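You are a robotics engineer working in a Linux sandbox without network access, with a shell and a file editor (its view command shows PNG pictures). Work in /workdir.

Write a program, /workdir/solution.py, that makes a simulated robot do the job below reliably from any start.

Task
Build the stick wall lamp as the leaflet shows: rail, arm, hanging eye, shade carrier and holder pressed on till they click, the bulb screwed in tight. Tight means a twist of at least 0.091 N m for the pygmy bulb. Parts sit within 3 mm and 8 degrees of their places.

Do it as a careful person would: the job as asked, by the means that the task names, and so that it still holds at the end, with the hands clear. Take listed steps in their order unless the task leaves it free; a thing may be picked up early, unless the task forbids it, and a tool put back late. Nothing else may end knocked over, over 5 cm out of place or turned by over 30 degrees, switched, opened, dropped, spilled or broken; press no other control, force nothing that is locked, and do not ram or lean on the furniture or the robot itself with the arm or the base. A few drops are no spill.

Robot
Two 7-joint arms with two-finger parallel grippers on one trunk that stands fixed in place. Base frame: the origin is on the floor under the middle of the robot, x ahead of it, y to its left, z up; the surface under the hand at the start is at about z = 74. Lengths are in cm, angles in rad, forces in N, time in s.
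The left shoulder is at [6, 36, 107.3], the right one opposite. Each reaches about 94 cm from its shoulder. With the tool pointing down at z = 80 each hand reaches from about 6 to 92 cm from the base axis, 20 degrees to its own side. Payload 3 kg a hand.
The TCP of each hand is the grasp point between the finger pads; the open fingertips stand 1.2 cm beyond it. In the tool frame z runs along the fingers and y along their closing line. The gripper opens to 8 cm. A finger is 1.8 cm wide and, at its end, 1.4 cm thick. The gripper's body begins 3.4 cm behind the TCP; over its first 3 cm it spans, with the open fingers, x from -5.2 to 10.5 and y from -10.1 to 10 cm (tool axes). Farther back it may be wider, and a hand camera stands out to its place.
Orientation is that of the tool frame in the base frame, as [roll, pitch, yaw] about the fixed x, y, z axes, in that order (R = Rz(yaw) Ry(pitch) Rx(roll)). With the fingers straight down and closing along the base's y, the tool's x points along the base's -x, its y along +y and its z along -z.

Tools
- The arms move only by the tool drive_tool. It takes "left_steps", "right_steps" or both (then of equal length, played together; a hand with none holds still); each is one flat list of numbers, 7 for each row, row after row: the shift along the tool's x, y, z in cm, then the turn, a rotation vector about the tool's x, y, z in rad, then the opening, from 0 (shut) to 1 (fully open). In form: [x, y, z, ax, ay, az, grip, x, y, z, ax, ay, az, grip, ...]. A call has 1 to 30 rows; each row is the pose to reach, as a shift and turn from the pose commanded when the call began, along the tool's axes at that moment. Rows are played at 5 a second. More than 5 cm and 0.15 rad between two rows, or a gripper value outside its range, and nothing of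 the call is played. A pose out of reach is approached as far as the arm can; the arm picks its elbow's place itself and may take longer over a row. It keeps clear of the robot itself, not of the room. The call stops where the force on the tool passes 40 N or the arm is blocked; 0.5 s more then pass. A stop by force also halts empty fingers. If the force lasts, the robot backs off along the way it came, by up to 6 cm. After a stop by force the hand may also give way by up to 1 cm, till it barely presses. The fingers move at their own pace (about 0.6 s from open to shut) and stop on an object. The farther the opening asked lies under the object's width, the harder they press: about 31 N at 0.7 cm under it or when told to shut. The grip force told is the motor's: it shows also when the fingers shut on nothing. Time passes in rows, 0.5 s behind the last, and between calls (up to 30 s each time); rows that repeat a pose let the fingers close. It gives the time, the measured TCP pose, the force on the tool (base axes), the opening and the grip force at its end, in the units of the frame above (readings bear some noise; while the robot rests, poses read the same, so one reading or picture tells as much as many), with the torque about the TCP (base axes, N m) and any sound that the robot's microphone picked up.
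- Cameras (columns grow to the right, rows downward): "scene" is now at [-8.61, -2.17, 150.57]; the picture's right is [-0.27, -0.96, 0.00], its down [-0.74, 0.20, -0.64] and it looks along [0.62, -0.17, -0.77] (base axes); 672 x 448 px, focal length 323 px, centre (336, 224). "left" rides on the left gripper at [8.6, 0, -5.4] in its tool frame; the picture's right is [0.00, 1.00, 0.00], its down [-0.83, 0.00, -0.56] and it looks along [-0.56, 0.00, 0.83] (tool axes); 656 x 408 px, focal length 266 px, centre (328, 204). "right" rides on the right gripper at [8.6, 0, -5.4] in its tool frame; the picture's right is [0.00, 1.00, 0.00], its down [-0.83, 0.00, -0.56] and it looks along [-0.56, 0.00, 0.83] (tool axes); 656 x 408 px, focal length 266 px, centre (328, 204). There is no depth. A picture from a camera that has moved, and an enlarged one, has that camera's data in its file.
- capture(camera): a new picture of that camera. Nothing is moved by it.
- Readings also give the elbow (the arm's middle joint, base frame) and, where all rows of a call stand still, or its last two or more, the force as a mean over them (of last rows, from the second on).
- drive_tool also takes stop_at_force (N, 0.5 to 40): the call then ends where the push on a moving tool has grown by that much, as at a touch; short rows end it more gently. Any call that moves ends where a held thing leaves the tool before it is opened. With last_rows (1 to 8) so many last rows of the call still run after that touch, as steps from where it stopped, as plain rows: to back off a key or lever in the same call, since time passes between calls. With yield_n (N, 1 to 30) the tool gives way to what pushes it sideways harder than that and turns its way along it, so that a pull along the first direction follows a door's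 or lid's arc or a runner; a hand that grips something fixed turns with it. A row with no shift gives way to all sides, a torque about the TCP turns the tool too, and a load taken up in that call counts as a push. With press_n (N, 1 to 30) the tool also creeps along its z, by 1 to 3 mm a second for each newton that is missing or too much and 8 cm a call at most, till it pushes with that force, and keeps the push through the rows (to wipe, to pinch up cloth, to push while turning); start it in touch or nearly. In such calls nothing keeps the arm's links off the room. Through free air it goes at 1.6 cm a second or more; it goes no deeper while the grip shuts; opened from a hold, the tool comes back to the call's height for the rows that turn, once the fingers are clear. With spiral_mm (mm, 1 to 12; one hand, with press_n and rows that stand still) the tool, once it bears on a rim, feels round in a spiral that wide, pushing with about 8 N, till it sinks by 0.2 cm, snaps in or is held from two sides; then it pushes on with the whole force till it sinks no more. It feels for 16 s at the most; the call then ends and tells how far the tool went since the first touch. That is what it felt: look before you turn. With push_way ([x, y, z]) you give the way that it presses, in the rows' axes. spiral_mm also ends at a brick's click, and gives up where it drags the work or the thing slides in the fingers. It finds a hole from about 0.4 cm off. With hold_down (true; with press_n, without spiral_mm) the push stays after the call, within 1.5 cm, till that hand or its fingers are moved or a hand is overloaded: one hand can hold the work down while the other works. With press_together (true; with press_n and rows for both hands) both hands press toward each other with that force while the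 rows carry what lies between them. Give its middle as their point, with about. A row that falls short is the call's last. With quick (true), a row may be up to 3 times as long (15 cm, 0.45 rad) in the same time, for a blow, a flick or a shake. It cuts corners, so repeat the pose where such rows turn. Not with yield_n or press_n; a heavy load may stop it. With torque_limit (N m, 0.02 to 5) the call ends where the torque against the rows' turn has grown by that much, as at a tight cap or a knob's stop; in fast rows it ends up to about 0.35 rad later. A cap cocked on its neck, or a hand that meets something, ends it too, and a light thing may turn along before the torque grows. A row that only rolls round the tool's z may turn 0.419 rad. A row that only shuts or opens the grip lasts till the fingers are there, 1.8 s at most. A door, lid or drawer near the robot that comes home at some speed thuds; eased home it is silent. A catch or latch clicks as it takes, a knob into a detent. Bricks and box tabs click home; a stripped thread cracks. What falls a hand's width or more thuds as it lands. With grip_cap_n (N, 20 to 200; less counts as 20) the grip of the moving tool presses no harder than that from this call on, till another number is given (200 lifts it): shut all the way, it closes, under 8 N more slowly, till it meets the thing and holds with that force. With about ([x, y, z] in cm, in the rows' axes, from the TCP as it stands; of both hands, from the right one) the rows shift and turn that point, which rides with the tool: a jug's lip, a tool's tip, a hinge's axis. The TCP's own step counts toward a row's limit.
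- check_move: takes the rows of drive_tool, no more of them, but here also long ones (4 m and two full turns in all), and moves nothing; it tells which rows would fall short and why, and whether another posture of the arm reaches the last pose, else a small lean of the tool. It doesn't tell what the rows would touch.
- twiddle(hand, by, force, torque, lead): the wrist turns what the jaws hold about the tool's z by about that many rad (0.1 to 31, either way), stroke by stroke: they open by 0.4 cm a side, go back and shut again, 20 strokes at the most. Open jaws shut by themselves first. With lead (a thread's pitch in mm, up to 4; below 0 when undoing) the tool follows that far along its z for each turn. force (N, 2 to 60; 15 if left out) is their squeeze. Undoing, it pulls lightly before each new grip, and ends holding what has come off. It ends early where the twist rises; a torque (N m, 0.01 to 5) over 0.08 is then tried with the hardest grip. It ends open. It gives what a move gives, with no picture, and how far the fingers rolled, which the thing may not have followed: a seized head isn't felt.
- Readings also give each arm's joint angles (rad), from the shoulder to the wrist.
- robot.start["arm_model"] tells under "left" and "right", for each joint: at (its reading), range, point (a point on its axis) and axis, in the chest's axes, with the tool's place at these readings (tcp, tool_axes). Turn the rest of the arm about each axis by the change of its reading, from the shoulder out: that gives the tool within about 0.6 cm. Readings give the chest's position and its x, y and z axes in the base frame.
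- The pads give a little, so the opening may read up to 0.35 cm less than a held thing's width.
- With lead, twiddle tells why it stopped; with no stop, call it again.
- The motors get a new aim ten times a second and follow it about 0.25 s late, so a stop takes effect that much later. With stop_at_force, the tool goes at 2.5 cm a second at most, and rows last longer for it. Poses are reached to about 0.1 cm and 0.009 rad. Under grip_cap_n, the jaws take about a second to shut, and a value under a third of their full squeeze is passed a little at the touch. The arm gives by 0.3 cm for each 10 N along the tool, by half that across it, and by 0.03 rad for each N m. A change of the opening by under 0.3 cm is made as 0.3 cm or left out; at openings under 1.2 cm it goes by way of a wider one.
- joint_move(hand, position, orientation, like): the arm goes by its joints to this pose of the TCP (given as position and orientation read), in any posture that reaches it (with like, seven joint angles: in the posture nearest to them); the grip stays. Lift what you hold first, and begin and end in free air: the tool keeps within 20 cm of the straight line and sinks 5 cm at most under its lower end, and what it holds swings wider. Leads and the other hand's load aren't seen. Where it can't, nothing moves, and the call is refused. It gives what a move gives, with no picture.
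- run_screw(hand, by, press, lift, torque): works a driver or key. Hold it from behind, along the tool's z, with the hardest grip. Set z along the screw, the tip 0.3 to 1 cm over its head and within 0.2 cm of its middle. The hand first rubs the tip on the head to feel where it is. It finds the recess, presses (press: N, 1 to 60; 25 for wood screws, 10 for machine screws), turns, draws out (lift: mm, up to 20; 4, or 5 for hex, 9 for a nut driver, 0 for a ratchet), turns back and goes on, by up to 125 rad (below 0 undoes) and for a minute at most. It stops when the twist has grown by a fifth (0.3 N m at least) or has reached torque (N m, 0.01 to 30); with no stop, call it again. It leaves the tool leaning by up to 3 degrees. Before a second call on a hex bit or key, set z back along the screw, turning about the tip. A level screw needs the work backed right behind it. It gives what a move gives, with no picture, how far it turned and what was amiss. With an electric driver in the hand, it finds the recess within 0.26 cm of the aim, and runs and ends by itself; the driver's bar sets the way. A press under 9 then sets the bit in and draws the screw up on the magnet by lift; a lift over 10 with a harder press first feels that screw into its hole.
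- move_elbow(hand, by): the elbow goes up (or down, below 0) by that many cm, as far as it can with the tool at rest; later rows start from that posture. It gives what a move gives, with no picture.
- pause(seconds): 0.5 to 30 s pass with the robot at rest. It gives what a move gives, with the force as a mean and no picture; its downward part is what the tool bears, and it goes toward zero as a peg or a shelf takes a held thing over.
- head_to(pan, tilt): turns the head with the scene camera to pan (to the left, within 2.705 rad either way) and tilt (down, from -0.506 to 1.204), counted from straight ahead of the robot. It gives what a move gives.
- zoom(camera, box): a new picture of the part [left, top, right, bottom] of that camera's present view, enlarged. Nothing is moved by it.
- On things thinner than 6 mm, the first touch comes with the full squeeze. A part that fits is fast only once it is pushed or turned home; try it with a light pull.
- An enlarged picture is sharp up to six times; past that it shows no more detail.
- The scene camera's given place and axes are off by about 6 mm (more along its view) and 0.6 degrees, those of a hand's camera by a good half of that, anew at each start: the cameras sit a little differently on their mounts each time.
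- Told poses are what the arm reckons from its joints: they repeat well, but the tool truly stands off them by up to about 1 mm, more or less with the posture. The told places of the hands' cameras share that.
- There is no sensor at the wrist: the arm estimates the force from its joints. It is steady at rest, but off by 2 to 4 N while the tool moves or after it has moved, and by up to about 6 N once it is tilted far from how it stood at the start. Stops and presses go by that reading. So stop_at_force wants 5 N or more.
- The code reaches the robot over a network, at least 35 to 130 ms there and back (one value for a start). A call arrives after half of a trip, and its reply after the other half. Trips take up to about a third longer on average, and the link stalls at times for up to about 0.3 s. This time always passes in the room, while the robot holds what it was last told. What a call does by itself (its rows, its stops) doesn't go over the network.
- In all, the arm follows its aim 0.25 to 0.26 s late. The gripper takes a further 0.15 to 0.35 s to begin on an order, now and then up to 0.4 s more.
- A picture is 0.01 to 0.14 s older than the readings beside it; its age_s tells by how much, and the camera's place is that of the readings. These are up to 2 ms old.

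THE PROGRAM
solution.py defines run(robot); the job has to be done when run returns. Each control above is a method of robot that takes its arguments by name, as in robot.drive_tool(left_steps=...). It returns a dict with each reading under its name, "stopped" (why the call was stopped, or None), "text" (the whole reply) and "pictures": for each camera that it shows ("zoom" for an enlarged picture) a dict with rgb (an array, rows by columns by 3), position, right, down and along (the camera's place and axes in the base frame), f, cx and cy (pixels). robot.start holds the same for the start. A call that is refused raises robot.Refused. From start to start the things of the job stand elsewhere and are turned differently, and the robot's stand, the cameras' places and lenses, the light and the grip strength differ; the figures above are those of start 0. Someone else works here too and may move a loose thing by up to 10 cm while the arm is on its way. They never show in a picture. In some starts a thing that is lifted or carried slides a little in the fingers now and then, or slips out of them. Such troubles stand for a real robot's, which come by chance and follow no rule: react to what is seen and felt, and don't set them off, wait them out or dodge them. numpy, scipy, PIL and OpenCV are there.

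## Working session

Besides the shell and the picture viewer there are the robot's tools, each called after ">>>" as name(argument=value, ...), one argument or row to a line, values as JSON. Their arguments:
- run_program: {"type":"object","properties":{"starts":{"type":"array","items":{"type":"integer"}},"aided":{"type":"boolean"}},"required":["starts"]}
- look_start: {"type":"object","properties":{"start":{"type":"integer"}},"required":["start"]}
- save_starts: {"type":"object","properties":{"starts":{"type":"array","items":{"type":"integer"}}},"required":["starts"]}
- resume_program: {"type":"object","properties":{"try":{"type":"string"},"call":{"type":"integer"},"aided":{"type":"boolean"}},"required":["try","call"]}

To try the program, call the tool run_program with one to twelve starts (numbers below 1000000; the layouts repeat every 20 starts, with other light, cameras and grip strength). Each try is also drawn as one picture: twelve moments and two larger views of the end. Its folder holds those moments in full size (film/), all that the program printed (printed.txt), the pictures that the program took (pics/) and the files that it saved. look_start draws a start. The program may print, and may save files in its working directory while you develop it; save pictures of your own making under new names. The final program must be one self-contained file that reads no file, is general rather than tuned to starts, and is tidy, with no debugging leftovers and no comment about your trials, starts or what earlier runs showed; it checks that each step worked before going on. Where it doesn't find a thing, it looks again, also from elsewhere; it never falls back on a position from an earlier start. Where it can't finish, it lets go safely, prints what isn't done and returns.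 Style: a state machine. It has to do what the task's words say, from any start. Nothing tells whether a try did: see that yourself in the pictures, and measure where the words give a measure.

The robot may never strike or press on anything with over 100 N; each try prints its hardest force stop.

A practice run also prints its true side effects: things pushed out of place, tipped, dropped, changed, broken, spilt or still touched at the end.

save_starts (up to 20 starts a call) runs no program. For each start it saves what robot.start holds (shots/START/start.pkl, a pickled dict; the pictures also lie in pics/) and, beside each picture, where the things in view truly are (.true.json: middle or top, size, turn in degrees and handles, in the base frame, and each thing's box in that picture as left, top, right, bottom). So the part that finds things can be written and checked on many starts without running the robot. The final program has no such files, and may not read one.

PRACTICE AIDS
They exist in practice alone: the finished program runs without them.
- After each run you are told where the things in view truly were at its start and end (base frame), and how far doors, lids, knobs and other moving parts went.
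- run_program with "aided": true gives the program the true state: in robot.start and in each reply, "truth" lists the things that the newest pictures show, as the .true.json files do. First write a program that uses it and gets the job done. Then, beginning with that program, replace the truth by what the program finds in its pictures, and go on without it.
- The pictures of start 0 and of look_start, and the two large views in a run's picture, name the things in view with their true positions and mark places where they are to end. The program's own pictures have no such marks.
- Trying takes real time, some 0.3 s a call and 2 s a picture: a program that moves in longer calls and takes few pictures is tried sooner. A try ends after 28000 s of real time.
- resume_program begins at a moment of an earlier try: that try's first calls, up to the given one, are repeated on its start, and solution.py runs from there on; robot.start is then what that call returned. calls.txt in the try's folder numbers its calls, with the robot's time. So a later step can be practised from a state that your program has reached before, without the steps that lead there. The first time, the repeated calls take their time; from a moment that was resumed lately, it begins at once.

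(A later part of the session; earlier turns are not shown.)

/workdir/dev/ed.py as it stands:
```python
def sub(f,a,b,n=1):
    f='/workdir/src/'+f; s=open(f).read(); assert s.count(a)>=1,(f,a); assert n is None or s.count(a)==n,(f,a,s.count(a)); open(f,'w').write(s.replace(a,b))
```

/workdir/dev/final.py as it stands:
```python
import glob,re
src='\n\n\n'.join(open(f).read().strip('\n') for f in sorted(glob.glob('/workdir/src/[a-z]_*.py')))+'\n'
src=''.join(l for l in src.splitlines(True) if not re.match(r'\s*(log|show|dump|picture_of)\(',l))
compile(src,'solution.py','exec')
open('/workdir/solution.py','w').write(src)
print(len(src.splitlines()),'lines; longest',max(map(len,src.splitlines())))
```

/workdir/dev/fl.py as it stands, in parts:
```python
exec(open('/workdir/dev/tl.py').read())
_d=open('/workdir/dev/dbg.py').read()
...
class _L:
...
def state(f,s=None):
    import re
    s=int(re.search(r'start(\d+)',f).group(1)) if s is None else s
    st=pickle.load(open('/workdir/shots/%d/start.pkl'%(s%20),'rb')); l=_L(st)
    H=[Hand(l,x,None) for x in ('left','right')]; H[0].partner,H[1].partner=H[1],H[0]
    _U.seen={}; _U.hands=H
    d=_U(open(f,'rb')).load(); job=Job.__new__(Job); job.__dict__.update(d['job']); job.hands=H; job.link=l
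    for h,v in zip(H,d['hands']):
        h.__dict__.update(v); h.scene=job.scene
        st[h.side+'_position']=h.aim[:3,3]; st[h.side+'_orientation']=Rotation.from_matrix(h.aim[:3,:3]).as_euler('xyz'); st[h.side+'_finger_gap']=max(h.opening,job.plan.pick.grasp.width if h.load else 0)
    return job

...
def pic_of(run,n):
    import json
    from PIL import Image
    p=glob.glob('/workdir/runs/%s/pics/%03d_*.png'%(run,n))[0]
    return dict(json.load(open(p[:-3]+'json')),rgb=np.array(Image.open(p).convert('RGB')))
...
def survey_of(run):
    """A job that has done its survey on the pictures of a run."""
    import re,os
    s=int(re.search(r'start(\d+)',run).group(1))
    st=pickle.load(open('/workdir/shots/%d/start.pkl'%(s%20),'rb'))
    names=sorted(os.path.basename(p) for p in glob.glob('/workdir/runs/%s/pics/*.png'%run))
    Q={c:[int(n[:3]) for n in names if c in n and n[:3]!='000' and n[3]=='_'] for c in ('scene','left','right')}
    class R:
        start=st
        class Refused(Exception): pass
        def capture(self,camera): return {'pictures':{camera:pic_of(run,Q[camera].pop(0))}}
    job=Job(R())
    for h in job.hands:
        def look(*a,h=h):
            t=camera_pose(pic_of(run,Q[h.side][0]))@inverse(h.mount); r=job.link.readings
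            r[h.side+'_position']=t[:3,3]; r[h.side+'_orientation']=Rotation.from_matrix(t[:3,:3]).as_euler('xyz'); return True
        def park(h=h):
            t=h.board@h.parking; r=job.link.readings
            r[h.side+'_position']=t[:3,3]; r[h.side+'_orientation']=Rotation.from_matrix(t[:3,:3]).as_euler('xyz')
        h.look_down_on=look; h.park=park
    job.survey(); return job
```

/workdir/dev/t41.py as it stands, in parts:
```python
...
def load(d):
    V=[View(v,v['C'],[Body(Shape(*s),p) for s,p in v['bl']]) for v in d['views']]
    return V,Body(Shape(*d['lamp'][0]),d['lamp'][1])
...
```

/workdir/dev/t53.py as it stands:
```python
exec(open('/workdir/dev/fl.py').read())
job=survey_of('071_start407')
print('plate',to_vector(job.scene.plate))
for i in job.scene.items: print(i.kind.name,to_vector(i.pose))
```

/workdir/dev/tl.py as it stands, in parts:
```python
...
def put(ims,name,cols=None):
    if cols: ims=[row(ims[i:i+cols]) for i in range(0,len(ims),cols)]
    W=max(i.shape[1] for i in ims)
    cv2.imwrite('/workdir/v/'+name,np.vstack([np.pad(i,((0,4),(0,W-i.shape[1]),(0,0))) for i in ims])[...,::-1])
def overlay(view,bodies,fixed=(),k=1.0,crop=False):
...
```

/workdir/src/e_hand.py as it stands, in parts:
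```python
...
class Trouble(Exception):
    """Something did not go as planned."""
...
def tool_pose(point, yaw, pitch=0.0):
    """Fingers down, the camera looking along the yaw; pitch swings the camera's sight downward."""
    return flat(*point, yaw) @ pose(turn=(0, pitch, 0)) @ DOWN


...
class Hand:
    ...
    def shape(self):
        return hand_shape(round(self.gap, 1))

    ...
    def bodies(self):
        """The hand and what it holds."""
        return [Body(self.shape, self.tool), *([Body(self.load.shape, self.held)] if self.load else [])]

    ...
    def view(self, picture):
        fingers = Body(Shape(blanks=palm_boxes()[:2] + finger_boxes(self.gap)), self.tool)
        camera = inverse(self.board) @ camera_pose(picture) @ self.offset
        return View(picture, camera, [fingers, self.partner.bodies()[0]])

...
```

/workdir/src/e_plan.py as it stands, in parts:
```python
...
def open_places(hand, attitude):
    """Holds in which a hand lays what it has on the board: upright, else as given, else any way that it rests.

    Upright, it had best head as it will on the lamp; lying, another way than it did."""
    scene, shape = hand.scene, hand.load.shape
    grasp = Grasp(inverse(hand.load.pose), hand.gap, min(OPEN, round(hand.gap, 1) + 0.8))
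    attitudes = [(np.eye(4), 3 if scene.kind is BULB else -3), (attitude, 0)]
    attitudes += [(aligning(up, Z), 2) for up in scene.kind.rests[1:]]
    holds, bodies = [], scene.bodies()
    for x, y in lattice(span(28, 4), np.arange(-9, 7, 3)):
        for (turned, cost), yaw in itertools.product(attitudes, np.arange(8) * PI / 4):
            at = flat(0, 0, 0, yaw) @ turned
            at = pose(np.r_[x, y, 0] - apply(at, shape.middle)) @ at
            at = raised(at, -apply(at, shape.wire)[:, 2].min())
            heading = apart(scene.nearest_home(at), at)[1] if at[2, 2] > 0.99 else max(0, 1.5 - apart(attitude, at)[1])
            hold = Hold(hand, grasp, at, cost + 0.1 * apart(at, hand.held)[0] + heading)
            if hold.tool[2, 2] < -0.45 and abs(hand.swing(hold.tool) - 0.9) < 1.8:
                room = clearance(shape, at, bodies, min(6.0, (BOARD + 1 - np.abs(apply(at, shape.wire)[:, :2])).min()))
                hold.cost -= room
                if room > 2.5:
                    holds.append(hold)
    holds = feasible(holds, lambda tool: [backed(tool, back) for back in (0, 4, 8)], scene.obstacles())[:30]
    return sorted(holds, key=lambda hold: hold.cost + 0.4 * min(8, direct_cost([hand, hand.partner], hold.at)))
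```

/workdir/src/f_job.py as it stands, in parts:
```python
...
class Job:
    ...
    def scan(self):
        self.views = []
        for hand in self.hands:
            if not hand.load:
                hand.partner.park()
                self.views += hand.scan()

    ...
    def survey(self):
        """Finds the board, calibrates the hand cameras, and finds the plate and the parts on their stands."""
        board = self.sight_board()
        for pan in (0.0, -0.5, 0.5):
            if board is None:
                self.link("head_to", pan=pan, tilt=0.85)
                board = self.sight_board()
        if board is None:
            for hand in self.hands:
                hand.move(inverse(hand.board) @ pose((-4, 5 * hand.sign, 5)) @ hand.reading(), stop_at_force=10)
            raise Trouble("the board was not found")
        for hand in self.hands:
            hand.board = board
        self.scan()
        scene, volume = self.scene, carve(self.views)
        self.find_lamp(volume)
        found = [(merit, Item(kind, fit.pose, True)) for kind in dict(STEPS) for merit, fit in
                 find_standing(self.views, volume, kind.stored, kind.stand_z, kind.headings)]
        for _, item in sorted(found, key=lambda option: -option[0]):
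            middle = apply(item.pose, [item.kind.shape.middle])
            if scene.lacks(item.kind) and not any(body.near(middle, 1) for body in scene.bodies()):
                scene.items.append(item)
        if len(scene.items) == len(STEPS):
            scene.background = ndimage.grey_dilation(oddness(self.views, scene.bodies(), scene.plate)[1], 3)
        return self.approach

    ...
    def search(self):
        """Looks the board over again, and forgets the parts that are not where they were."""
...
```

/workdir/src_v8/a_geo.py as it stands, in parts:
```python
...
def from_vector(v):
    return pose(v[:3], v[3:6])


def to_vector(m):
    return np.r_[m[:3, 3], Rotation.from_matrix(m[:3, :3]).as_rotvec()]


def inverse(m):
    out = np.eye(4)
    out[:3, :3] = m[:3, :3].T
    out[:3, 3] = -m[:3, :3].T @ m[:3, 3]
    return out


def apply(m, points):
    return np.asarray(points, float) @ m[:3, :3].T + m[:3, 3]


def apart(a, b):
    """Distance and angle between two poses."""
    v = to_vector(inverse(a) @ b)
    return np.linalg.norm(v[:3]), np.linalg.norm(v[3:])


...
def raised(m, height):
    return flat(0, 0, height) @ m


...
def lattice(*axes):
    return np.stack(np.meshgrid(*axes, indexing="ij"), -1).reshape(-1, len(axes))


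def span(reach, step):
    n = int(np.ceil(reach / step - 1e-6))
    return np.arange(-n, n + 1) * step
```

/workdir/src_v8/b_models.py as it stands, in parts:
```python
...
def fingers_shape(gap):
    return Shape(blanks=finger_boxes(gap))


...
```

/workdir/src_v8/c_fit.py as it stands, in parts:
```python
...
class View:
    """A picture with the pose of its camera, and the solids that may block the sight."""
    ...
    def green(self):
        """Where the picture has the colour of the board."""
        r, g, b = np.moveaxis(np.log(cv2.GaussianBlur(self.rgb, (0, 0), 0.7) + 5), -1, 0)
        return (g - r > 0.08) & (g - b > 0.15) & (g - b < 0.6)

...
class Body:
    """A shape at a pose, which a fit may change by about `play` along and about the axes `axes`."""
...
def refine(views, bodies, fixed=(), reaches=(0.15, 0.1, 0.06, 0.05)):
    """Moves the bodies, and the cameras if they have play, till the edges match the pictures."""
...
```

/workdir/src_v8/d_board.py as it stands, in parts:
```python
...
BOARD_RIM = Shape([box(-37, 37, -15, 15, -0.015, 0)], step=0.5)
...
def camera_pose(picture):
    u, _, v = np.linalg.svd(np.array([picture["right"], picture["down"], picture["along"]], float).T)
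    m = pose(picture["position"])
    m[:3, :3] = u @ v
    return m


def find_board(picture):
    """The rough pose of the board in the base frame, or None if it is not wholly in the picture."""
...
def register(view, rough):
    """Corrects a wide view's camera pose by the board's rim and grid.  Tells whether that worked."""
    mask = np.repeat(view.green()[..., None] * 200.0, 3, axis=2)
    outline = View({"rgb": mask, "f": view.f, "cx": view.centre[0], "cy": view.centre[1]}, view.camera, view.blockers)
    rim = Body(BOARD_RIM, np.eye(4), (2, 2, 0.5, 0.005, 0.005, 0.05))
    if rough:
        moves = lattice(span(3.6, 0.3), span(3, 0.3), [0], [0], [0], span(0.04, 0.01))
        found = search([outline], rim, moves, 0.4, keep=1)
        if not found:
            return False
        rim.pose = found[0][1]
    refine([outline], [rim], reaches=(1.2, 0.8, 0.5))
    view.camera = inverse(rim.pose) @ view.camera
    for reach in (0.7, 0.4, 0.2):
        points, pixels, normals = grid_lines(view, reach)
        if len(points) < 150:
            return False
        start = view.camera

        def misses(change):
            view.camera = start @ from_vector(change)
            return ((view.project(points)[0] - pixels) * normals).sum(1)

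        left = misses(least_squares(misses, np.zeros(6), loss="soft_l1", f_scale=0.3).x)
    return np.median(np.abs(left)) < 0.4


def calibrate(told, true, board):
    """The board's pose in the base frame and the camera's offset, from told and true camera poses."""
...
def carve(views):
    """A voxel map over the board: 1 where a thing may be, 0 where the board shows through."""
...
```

View /workdir/v/a.jpg

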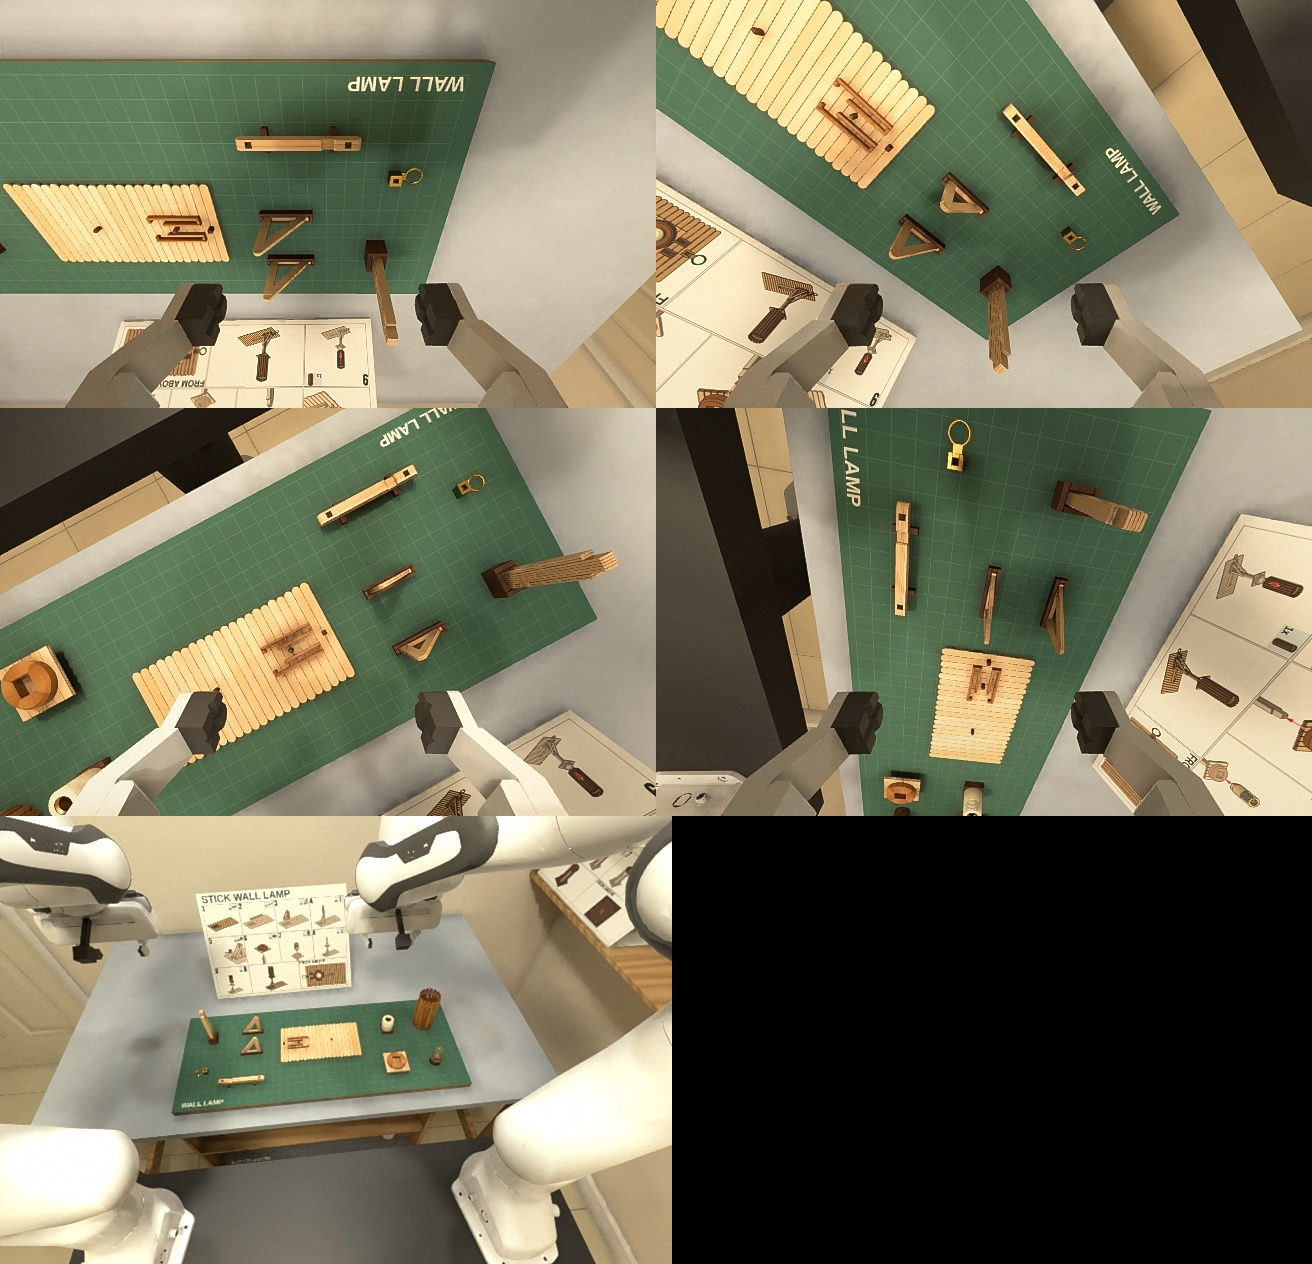

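```bash
cd /workdir; cat > dev/t54.py <<'E'
exec(open('/workdir/dev/fl.py').read())
run='071_start407'
board=find_board(pic_of(run,1)); print('scene board',to_vector(board))
p=pic_of(run,10); view=View(p,inverse(board)@camera_pose(p))
mask = np.repeat(view.green()[..., None] * 200.0, 3, axis=2)
outline = View({"rgb": mask, "f": view.f, "cx": view.centre[0], "cy": view.centre[1]}, view.camera, view.blockers)
rim = Body(BOARD_RIM, np.eye(4), (2, 2, 0.5, 0.005, 0.005, 0.05))
moves = lattice(span(3.6, 0.3), span(3, 0.3), [0], [0], [0], span(0.04, 0.01))
found = search([outline], rim, moves, 0.4, keep=4)
for s,m in found: print(s,to_vector(m))
rim.pose=found[0][1]; a=overlay(outline,[rim])
for r in (1.2,0.8,0.5):
    refine([outline], [rim], reaches=(r,)); print(to_vector(rim.pose),rim.support)
b=overlay(outline,[rim])
put([a,b],'a.jpg',2)
view.camera=inverse(rim.pose)@view.camera
print(register(view,False), to_vector(camera_pose(p)@inverse(view.camera)))
E
python3 dev/t54.py
```

```text
scene board [43.998 -2.244 75.9    0.     0.    -1.565]
103.74458089896537 [ 0.9   0.9   0.    0.    0.   -0.01]
95.74171405175441 [0.3  1.5  0.   0.   0.   0.01]
86.25982045673085 [-0.3   0.9   0.    0.    0.   -0.01]
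81.83268904390961 [ 0.3   0.6   0.    0.    0.   -0.04]
[ 0.32   1.247 -0.585 -0.013 -0.001 -0.004] 0.8004871825936062
[ 0.864  1.264 -0.602 -0.013 -0.    -0.004] 0.7532808424493496
[ 0.883  1.263 -0.603 -0.013 -0.    -0.003] 0.7506676662839988
True [45.194 -2.453 75.415 -0.005  0.003 -1.569]
```

View /workdir/v/a.jpg

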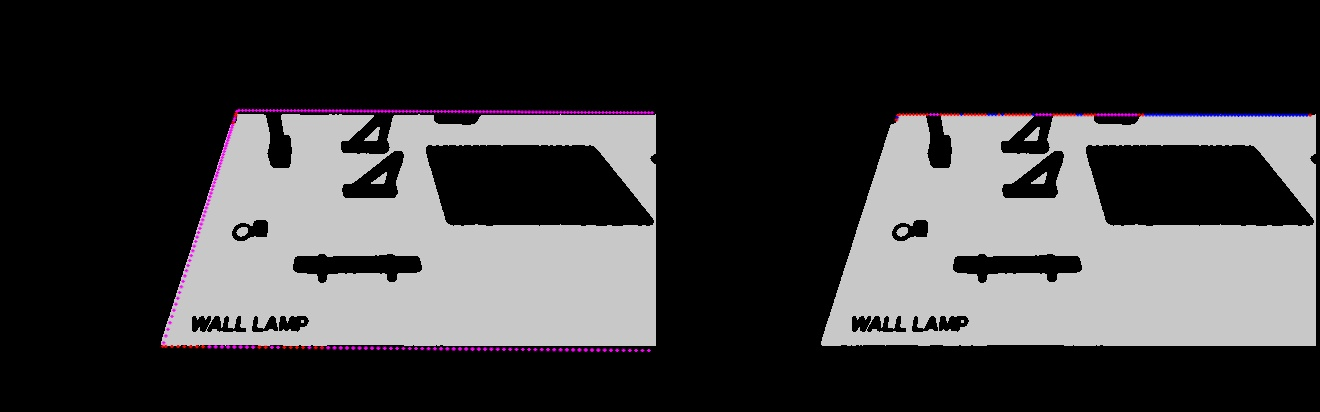

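```bash
cd /workdir; tail -75 runs/071_start407/calls.txt | awk '{printf "%s %s %s | ", $1,$2,$4} NR%8==0{print ""}'; ls runs/071_start407/pics | grep png | sort -n | tail -24 | tr '\n' ' '; python3 - <<'E'
import cv2,numpy as np,glob,os
fs=sorted(glob.glob('runs/071_start407/pics/*zoom.png'),key=lambda p:int(os.path.basename(p).split('_')[0]))[-16:]
ims=[cv2.resize(cv2.imread(f)[::-1,::-1],(440,274)) for f in fs]
for f,i in zip(fs,ims): cv2.putText(i,os.path.basename(f)[:4],(5,25),0,0.8,(0,255,255),2)
cv2.imwrite('v/a.jpg',np.vstack([np.hstack(ims[k:k+4]) for k in range(0,16,4)]))
E
```

```text
945 1361.2 drive_tool | 946 1362.4 pause | 947 1362.5 capture | 948 1363.0 check_move | 949 1366.2 drive_tool | 950 1367.4 pause | 951 1367.5 capture | 952 1369.5 check_move | 
953 1371.7 drive_tool | 954 1372.9 drive_tool | 955 1373.1 check_move | 956 1376.7 drive_tool | 957 1380.3 drive_tool | 958 1381.9 drive_tool | 959 1383.1 pause | 960 1383.2 zoom | 
961 1383.3 zoom | 962 1386.3 drive_tool | 963 1387.9 drive_tool | 964 1389.3 drive_tool | 965 1392.9 drive_tool | 966 1394.1 pause | 967 1394.2 zoom | 968 1394.3 zoom | 
969 1397.2 drive_tool | 970 1398.2 drive_tool | 971 1399.5 drive_tool | 972 1400.6 drive_tool | 973 1403.8 drive_tool | 974 1405.0 drive_tool | 975 1406.3 drive_tool | 976 1407.5 pause | 
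977 1407.6 zoom | 978 1407.7 zoom | 979 1410.6 drive_tool | 980 1411.7 drive_tool | 981 1413.2 drive_tool | 982 1414.5 drive_tool | 983 1417.5 drive_tool | 984 1418.7 drive_tool | 
985 1419.9 drive_tool | 986 1420.9 drive_tool | 987 1422.1 pause | 988 1422.2 zoom | 989 1422.2 zoom | 990 1424.5 drive_tool | 991 1425.5 drive_tool | 992 1426.7 pause | 
993 1426.8 zoom | 994 1426.9 zoom | 995 1429.0 drive_tool | 996 1430.2 pause | 997 1430.2 zoom | 998 1430.5 zoom | 999 1432.6 drive_tool | 1000 1433.8 pause | 
1001 1433.9 zoom | 1002 1434.0 zoom | 1003 1435.9 drive_tool | 1004 1437.5 drive_tool | 1005 1438.8 drive_tool | 1006 1441.8 drive_tool | 1007 1443.0 drive_tool | 1008 1444.4 drive_tool | 
1009 1446.4 drive_tool | 1010 1446.5 check_move | 1011 1448.5 drive_tool | 1012 1451.5 drive_tool | 1013 1456.3 drive_tool | 1014 1457.5 drive_tool | 1015 1459.5 drive_tool | 1016 1459.7 check_move | 
1017 1462.3 drive_tool | 1018 1467.1 drive_tool | 1019 1467.2 check_move | 960_zoom.png 966_zoom.png 967_zoom.png 973_zoom.png 974_zoom.png 981_scene.png 989_right.png 994_right.png 998_right.png 1002_right.png 1011_zoom.png 1012_zoom.png 1018_zoom.png 1019_zoom.png 1029_zoom.png 1030_zoom.png 1040_zoom.png 1041_zoom.png 1045_zoom.png 1046_zoom.png 1049_zoom.png 1050_zoom.png 1053_zoom.png 1054_zoom.png 
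```

View /workdir/v/a.jpg

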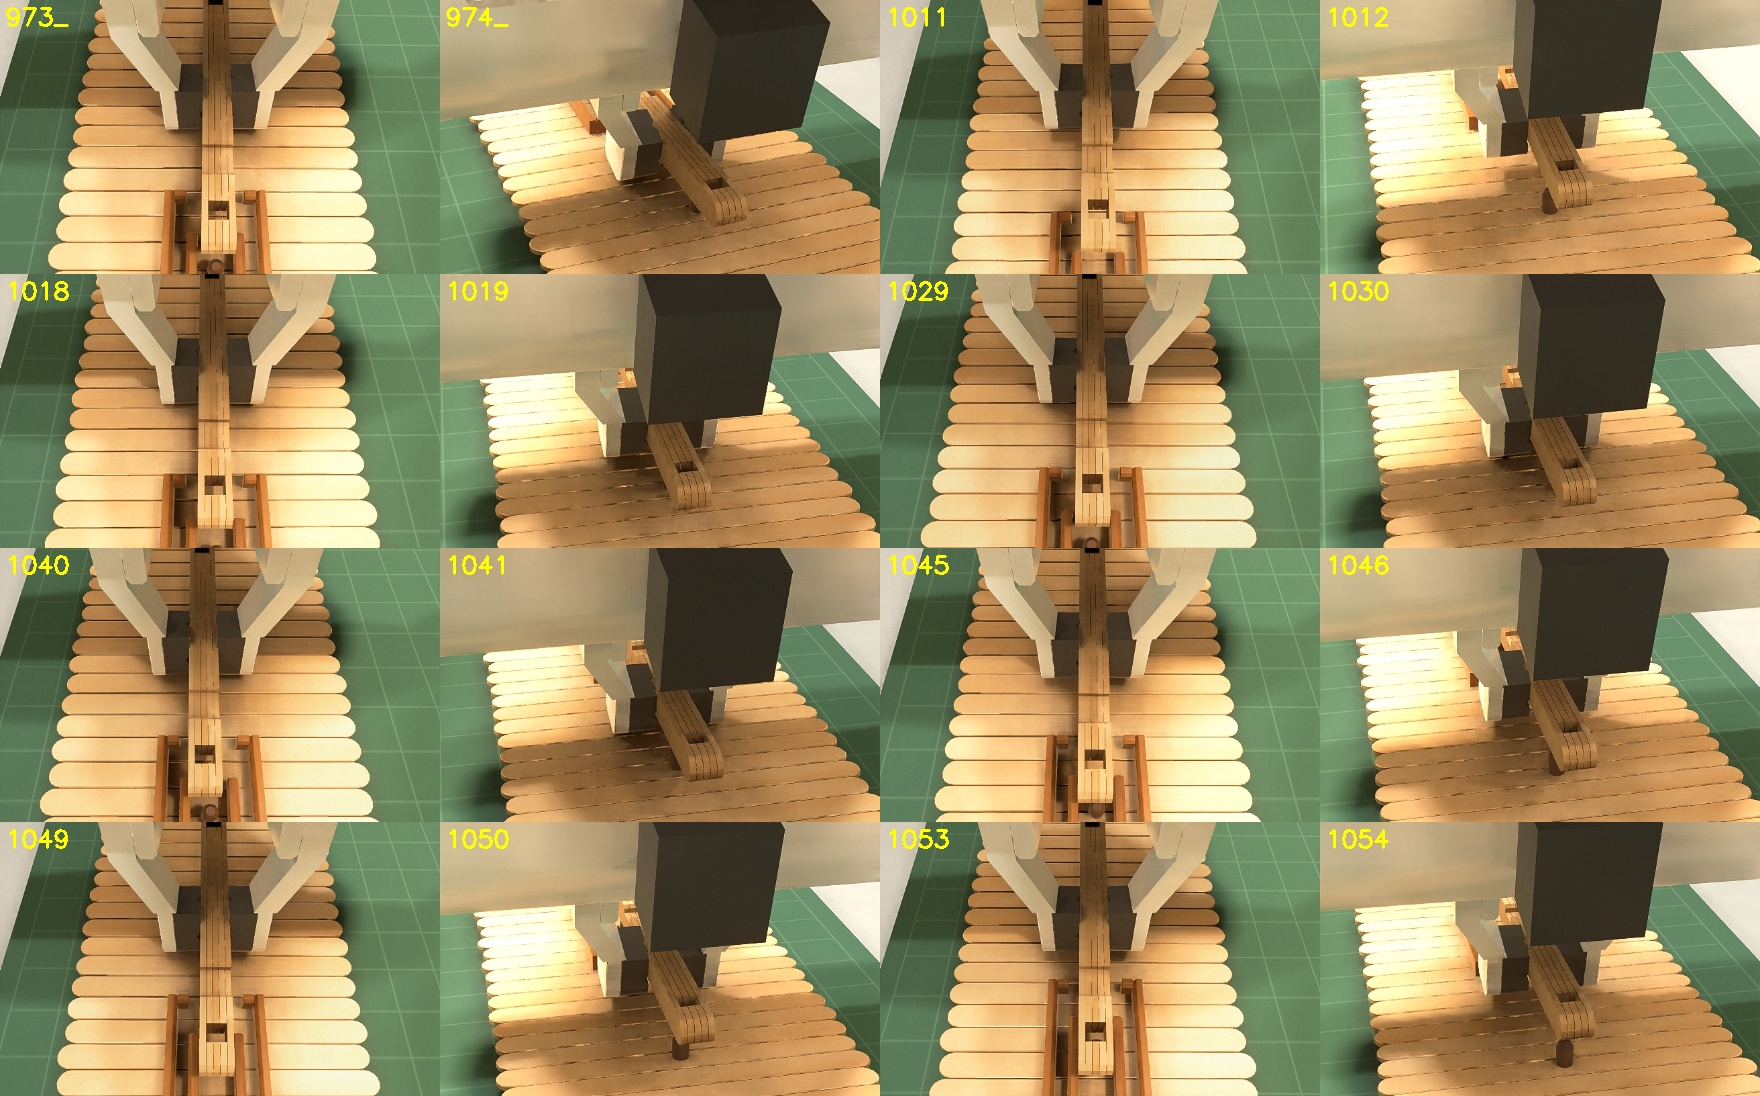

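```bash
cd /workdir; cp -r src src_v9; cat > /tmp/e.py <<'E'
exec(open('/workdir/dev/ed.py').read())
sub('d_board.py','''    refine([outline], [rim], reaches=(1.2, 0.8, 0.5))
    view.camera = inverse(rim.pose) @ view.camera
''','''    for reach in (1.2, 0.8, 0.5):
        refine([outline], [rim], reaches=(reach,))
        view.camera = outline.camera = inverse(rim.pose) @ outline.camera
        rim.pose = np.eye(4)
''')
sub('f_job.py','''        self.scan()
        scene, volume = self.scene, carve(self.views)
''','''        self.scan()
        if apart(*(hand.board for hand in self.hands))[0] > 1:
            raise Trouble("the two hands do not agree on where the board is")
        scene, volume = self.scene, carve(self.views)
''')
sub('e_plan.py','''    holds, bodies = [], scene.bodies()
    for x, y in''','''    holds, bodies, fingers = [], scene.bodies(), apply(grasp.pose, fingers_shape(grasp.opening).wire)
    for x, y in''')
sub('e_plan.py','''            at = raised(at, -apply(at, shape.wire)[:, 2].min())
''','''            foot, tips = (apply(at, points)[:, 2].min() for points in (shape.wire, fingers))
            drop = np.clip(foot - tips, 0, 0.8)       # if the fingertips come down first
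            at = raised(at, drop - foot)
''')
sub('e_plan.py','''cost + 0.1 * apart(at, hand.held)[0] + heading)''','''cost + 0.1 * apart(at, hand.held)[0] + heading + 10 * drop)''')
E
python3 /tmp/e.py; python3 dev/t53.py | grep -E "calib|plate|rail"
cat > dev/t55.py <<'E'
import sys
SRC=sys.argv[1]
exec(open('/workdir/dev/fl.py').read().replace("exec(open('/workdir/dev/tl.py').read())","exec(open('/workdir/dev/tl.py').read().replace('/src/','/%s/'))"%SRC))
import os,re
from multiprocessing import Pool
def log(*a): pass
def one(run):
    s=int(re.search(r'start(\d+)',run).group(1)); st=pickle.load(open('/workdir/shots/%d/start.pkl'%(s%20),'rb'))
    names=sorted(os.path.basename(p) for p in glob.glob('/workdir/runs/%s/pics/*.png'%run))
    Q={c:[int(n[:3]) for n in names if c in n and n[:3]!='000' and n[3]=='_'] for c in ('scene','left','right')}
    board=find_board(pic_of(run,Q['scene'][0])); rng=np.random.default_rng(s); out=[]; ref=None
    l=_L(st); H=[Hand(l,x,None) for x in ('left','right')]; H[0].partner,H[1].partner=H[1],H[0]
    for k in range(int(sys.argv[2])):
        B=[]
        for h in H:
            h.board=board@from_vector(rng.normal(size=6)*(0.6,0.6,0,0,0,0.008)*(k>0)); h.offset=np.eye(4); told=[];views=[];mis=99
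            err=from_vector(rng.normal(size=6)*((0.25,0.25,0.5)+(0.005,)*3)*(k>0))
            for n in Q[h.side][:4]:
                p=pic_of(run,n); t=camera_pose(p)@inverse(h.mount); st[h.side+'_position']=t[:3,3]; st[h.side+'_orientation']=Rotation.from_matrix(t[:3,:3]).as_euler('xyz')
                c=camera_pose(p)@err; p.update(position=c[:3,3],right=c[:3,0],down=c[:3,1],along=c[:3,2])
                o=h.partner; t=board@inverse(o.board)@o.board@inverse(board)@tool_pose((50,33*o.sign,108),-0.6*o.sign); st[o.side+'_position']=t[:3,3]; st[o.side+'_orientation']=Rotation.from_matrix(t[:3,:3]).as_euler('xyz')
                v=h.view(p)
                if register(v,not views):
                    told.append(camera_pose(p)); views.append(v); h.board,h.offset,mis=calibrate(told,[x.camera for x in views],h.board)
            B.append((h.board,len(views),mis))
        if ref is None: ref=B[1][0]
        out.append(' '.join('%.1f/%d/%.0f'%(apart(b,ref)[0],n,m) if apart(b,ref)[0]>0.6 or n<4 or m>6 else '.' for b,n,m in B))
    return run+'  '+' | '.join(out)
runs=[os.path.basename(r) for r in sorted(glob.glob('/workdir/runs/07[1]_*')+glob.glob('/workdir/runs/068_*'))]
with Pool(2) as p:
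    for r in p.imap(one,runs): print(r,flush=True)
E
time python3 dev/t55.py src_v9 4; time python3 dev/t55.py src 4
```

```text
calib left 4 [44.576 -2.201 75.96  -0.002 -0.001 -1.571] [ 0.304 -0.258 -0.751 -0.004 -0.001  0.002] 1.8780452455983656
calib right 4 [44.598 -2.12  75.858 -0.001 -0.001 -1.574] [-0.12  -0.022 -0.149 -0.002  0.003  0.001] 0.7312805447114407
plate [-0.001  1.997  0.007  0.     0.     0.   ]
rail [-20.501  -8.505   0.796   0.      0.     -0.   ]
068_start310  . . | . . | . . | . .
068_start311  . . | . . | . . | . .
068_start312  . . | . . | . . | . .
068_start313  . . | . . | . . | . .
068_start314  . . | . . | . . | . .
068_start315  . . | . . | . . | . .
068_start316  . . | . . | . . | . .
068_start317  . . | . . | . . | . .
068_start318  . . | . . | . . | . .
068_start319  . . | . . | . . | 1.3/2/3 .
071_start400  . . | . . | . 0.1/4/18 | . .
071_start401  . . | . 0.0/3/1 | . . | . 0.0/3/1
071_start402  . . | . . | . . | . .
071_start403  . . | . . | . . | . .
071_start404  . . | . . | . . | . .
071_start405  . . | . . | . . | . .
071_start406  . . | . . | . . | . .
071_start407  2.1/4/2 . | . 0.0/3/3 | 2.1/4/2 . | . 0.1/4/7
071_start408  0.1/3/1 . | . . | . . | . .
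071_start409  . . | . . | . . | . .
068_start310  . . | . . | . . | . .
068_start311  . . | . . | . . | . .
068_start312  . . | . . | . . | . .
068_start313  . . | . . | . . | . .
068_start314  . . | . . | . . | . .
068_start315  . . | . . | . . | . .
068_start316  . . | . . | . . | . .
068_start317  . . | . . | . . | . .
068_start318  . . | . . | . . | . .
068_start319  . . | . . | . . | . .
071_start400  . . | . . | . . | . .
071_start401  . . | . . | . . | . .
071_start402  . . | . . | . . | . .
071_start403  . . | . . | 1.4/3/7 . | . .
071_start404  . . | . . | . . | . .
071_start405  . . | . . | . . | . .
071_start406  . . | . . | . . | . .
071_start407  . . | . . | . . | . .
071_start408  . . | . . | . . | . .
071_start409  . . | . . | . . | . .
real	1m26.798s
user	2m40.487s
sys	0m9.611s

real	1m33.476s
user	2m52.759s
sys	0m9.788s
```

```bash
cd /workdir; sed -e 's/^runs=.*/runs=["071_start403"]/' -e 's/^            B.append/                if k==2: print(h.side,n,len(views),to_vector(h.board),to_vector(h.offset),mis,to_vector(inverse(err)), to_vector(camera_pose(p)@inverse(err)@inverse(v.camera)))\n            B.append/' dev/t55.py > dev/t56.py; python3 dev/t56.py src 3; sed -i "s/^runs=.*/runs=[os.path.basename(r) for r in sorted(glob.glob('\/workdir\/runs\/'+sys.argv[3]))]/" dev/t55.py; time python3 dev/t55.py src 6 '06[4-7]_*' | grep -E '[0-9]/'
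```

```text
071_start403  . . | . . | 1.4/3/7 .
left 10 1 [50.309 -7.146 74.777  0.003  0.002 -1.63 ] [ 0.  0.  0.  0. -0. -0.] 3.204547721337393e-10 [-0.621  0.283 -0.735  0.001 -0.004  0.003] [49.932 -7.881 75.567  0.001  0.001 -1.635]
left 16 1 [50.309 -7.146 74.777  0.003  0.002 -1.63 ] [ 0.  0.  0.  0. -0. -0.] 3.204547721337393e-10 [-0.621  0.283 -0.735  0.001 -0.004  0.003] [49.368 -5.865 76.822 -0.05  -0.104 -1.667]
left 21 2 [49.996 -6.992 75.108  0.002 -0.    -1.634] [ 0.24  -0.056 -0.371 -0.001 -0.004  0.002] 0.9285855817335575 [-0.621  0.283 -0.735  0.001 -0.004  0.003] [49.728 -7.883 75.45   0.001  0.002 -1.636]
left 26 3 [50.562 -7.237 75.207  0.001  0.    -1.636] [ 0.095  0.574 -0.205 -0.001 -0.005  0.003] 6.725106573655026 [-0.621  0.283 -0.735  0.001 -0.004  0.003] [49.871 -6.744 75.465  0.004  0.001 -1.636]
right 36 1 [49.876 -7.993 75.857  0.     0.003 -1.627] [-0. -0. -0.  0.  0. -0.] 1.346768998948002e-09 [-0.085 -0.216 -1.073 -0.002  0.004  0.003] [49.149 -7.902 76.775  0.006  0.005 -1.627]
right 42 2 [49.451 -7.946 75.815  0.005  0.    -1.628] [ 0.013 -0.526 -0.205 -0.004  0.     0.001] 1.3148410818150986 [-0.085 -0.216 -1.073 -0.002  0.004  0.003] [49.361 -7.821 76.801  0.01   0.002 -1.627]
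right 47 3 [49.649 -8.044 75.934  0.002  0.001 -1.638] [ 0.125 -0.389 -0.332 -0.003 -0.006  0.009] 1.4849768284949578 [-0.085 -0.216 -1.073 -0.002  0.004  0.003] [49.639 -7.894 76.783  0.004  0.013 -1.632]
right 53 4 [49.647 -8.036 75.943  0.002  0.002 -1.638] [ 0.131 -0.386 -0.339 -0.003 -0.006  0.009] 1.466134514014269 [-0.085 -0.216 -1.073 -0.002  0.004  0.003] [49.328 -8.213 76.674 -0.003  0.007 -1.627]multiprocessing.pool.RemoteTraceback: 
"""
Traceback (most recent call last):
  File "/workdir/dev/t55.py", line 16, in one
    h.board=board@from_vector(rng.normal(size=6)*(0.6,0.6,0,0,0,0.008)*(k>0)); h.offset=np.eye(4); told=[];views=[];mis=99
            ~~~~~^~~~~~~~~~~~~~~~~~~~~~~~~~~~~~~~~~~~~~~~~~~~~~~~~~~~~~~~~~~~
ValueError: matmul: Input operand 0 does not have enough dimensions (has 0, gufunc core with signature (n?,k),(k,m?)->(n?,m?) requires 1)
"""

The above exception was the direct cause of the following exception:

Traceback (most recent call last):
  File "/workdir/dev/t55.py", line 31, in <module>
    for r in p.imap(one,runs): print(r,flush=True)
             ~~~~~~^^^^^^^^^^
ValueError: matmul: Input operand 0 does not have enough dimensions (has 0, gufunc core with signature (n?,k),(k,m?)->(n?,m?) requires 1)

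real	0m15.208s
user	0m27.393s
sys	0m1.692s
```

```bash
cd /workdir; sed -i "s/board=find_board(pic_of(run,Q\['scene'\]\[0\]));/board=next(b for b in (find_board(pic_of(run,n)) for n in Q['scene']) if b is not None);/" dev/t55.py; ls -d runs/06[4-7]_* | wc -l; time timeout 560 python3 dev/t55.py src 5 '06[4-7]_*' > /tmp/o.txt; wc -l /tmp/o.txt; grep -E '[0-9]/' /tmp/o.txt
```

```text
13
1 /tmp/o.txt
real	0m12.798s
user	0m23.077s
sys	0m1.401s
```

```bash
cd /workdir; ls -d runs/* | tr '\n' ' '; cat /tmp/o.txt; time timeout 560 python3 dev/t55.py src 6 '067_*' > /tmp/o.txt; cat /tmp/o.txt; timeout 200 python3 dev/t49.py 0,1,3 6
```

```text
runs/002_start1 runs/003_start0 runs/004_start0 runs/005_start0 runs/006_start0 runs/007_start0 runs/008_start0 runs/009_start0 runs/010_start0 runs/011_start0 runs/012_start0 runs/013_start0 runs/014_start0 runs/015_start0 runs/016_start0 runs/017_start0 runs/018_start0 runs/019_start0 runs/020_start0 runs/021_start0 runs/022_start0 runs/023_start0 runs/024_start0 runs/025_start0 runs/026_start1 runs/026_start2 runs/026_start3 runs/026_start4 runs/026_start5 runs/026_start6 runs/027_start1 runs/027_start10 runs/027_start11 runs/027_start12 runs/027_start13 runs/027_start2 runs/027_start3 runs/027_start4 runs/027_start6 runs/027_start7 runs/027_start8 runs/027_start9 runs/028_start21 runs/028_start22 runs/028_start23 runs/028_start24 runs/028_start25 runs/028_start26 runs/029_start14 runs/029_start15 runs/030_start14 runs/031_start14 runs/032_start14 runs/033_start14 runs/033_start15 runs/033_start16 runs/033_start17 runs/033_start18 runs/033_start19 runs/034_start19 runs/035_start19 runs/036_start0 runs/036_start1 runs/036_start2 runs/036_start3 runs/036_start4 runs/036_start5 runs/037_start27 runs/037_start28 runs/037_start29 runs/037_start30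 runs/037_start31 runs/037_start32 runs/038_start31 runs/039_start27 runs/040_start0 runs/040_start1 runs/040_start2 runs/040_start3 runs/040_start4 runs/040_start5 runs/041_start10 runs/041_start11 runs/041_start6 runs/041_start7 runs/041_start8 runs/041_start9 runs/042_start12 runs/042_start13 runs/042_start14 runs/042_start15 runs/042_start16 runs/042_start17 runs/043_start112 runs/043_start113 runs/043_start114 runs/043_start115 runs/043_start116 runs/043_start117 runs/043_start118 runs/043_start119 runs/043_start120 runs/043_start121 runs/044_start113 runs/044_start116 runs/044_start118 runs/044_start121 runs/045_start121 runs/046_start41 runs/046_start47 runs/046_start56 runs/047_start200 runs/047_start201 runs/047_start202 runs/047_start203 runs/047_start204 runs/047_start205 runs/047_start206 runs/047_start207 runs/047_start208 runs/047_start209 runs/048_start62 runs/048_start66 runs/048_start71 runs/048_start73 runs/048_start75 runs/048_start78 runs/049_start73 runs/050_start73 runs/051_start73 runs/052_start73 runs/053_start210 runs/053_start211 runs/053_start212 runs/053_start213 runs/053_start214 runs/053_start215 runs/053_start216 runs/053_start217 runs/053_start218 runs/053_start219 runs/054_start218 runs/055_start218 runs/056_start218 runs/057_start218 runs/058_start218 runs/059_start218 runs/060_start218 runs/061_start218 runs/062_start81 runs/062_start83 runs/062_start84 runs/062_start87 runs/062_start90 runs/062_start92 runs/062_start94 runs/062_start97 runs/063_start83 runs/064_start97 runs/065_start90 runs/066_start83 runs/067_start300 runs/067_start301 runs/067_start302 runs/067_start303 runs/067_start304 runs/067_start305 runs/067_start306 runs/067_start307 runs/067_start308 runs/067_start309 runs/068_start310 runs/068_start311 runs/068_start312 runs/068_start313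 runs/068_start314 runs/068_start315 runs/068_start316 runs/068_start317 runs/068_start318 runs/068_start319 runs/069_start21 runs/069_start22 runs/069_start26 runs/069_start28 runs/069_start30 runs/069_start32 runs/070_start21 runs/070_start22 runs/070_start26 runs/070_start32 runs/071_start400 runs/071_start401 runs/071_start402 runs/071_start403 runs/071_start404 runs/071_start405 runs/071_start406 runs/071_start407 runs/071_start408 runs/071_start409 064_start97  . . | . . | . . | . . | . .
067_start300  . . | . . | . . | . . | . . | . .
067_start301  . . | . . | . . | . . | . . | . .
067_start302  . . | . . | . . | . . | . . | . .
067_start303  . . | . . | . . | . . | . . | . .
067_start304  . . | . . | . . | . . | . . | . .
067_start305  . . | . . | . . | . . | . . | . .
067_start306  . . | 0.2/3/2 . | . . | . . | . . | . .
067_start307  . . | . . | . . | . . | . . | . .
067_start308  . . | . . | . . | . . | . . | . .
067_start309  . . | . . | . . | . . | . . | . .
rail           [0. 0. 1.]           at [ -0. -11.] yaw -1.7: D
rail           [-0. -0. -1.]        at [-25.  -6.] yaw 1.6: R
rail           [0. 1. 0.]           at [-23.  -5.] yaw -1.2: LD (-8 -9 up[0. 1. 0.] y0.4) R
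rail           [-0. -1. -0.]        at [-11. -10.] yaw 2.7: R
rail           [0. 0. 1.]           at [-30.   3.] yaw 2.4: LD (-4 -9 up[0. 0. 1.] y0.0) D
rail           [-0. -0. -1.]        at [-17. -11.] yaw -2.8: R
brace          [0. 1. 0.]           at [ -0. -11.] yaw -1.7: R
brace          [-0. -1. -0.]        at [-14.  11.] yaw 0.9: R
brace          [0. 0. 1.]           at [-23.  -5.] yaw -1.2: D
brace          [-1. -0. -0.]        at [-11. -10.] yaw 2.7: R
brace          [ 0.81  0.   -0.59]  at [-30.   3.] yaw -0.8: R
brace          [0.   0.4  0.92]     at [-22. -11.] yaw 2.4: D
arm            [1. 0. 0.]           at [ -0. -11.] yaw -1.7: R
arm            [0. 1. 0.]           at [-32.   6.] yaw -2.9: R
arm            [0. 0. 1.]           at [-23.  -5.] yaw -1.2: D
arm            [-0. -0. -1.]        at [-30.  -6.] yaw 1.9: R
arm            [1. 0. 0.]           at [-30.   3.] yaw 2.4: R
arm            [0. 1. 0.]           at [-22. -11.] yaw 2.4: R
real	1m13.750s
user	2m15.626s
sys	0m7.658s
```

```bash
cd /workdir; python3 dev/final.py && python3 dev/lint.py; cp solution.py dev/final_6.py; diff dev/final_5.py dev/final_6.py
```

```text
2308 lines; longest 120
unused global _
undefined set()
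697,698c697,700
<     refine([outline], [rim], reaches=(1.2, 0.8, 0.5))
<     view.camera = inverse(rim.pose) @ view.camera
---
>     for reach in (1.2, 0.8, 0.5):
>         refine([outline], [rim], reaches=(reach,))
>         view.camera = outline.camera = inverse(rim.pose) @ outline.camera
>         rim.pose = np.eye(4)
1662c1664
<     holds, bodies = [], scene.bodies()
---
>     holds, bodies, fingers = [], scene.bodies(), apply(grasp.pose, fingers_shape(grasp.opening).wire)
1667c1669,1671
<             at = raised(at, -apply(at, shape.wire)[:, 2].min())
---
>             foot, tips = (apply(at, points)[:, 2].min() for points in (shape.wire, fingers))
>             drop = np.clip(foot - tips, 0, 0.8)       # if the fingertips come down first
>             at = raised(at, drop - foot)
1669c1673
<             hold = Hold(hand, grasp, at, cost + 0.1 * apart(at, hand.held)[0] + heading)
---
>             hold = Hold(hand, grasp, at, cost + 0.1 * apart(at, hand.held)[0] + heading + 10 * drop)
1910a1915,1916
>         if apart(*(hand.board for hand in self.hands))[0] > 1:
>             raise Trouble("the two hands do not agree on where the board is")
```

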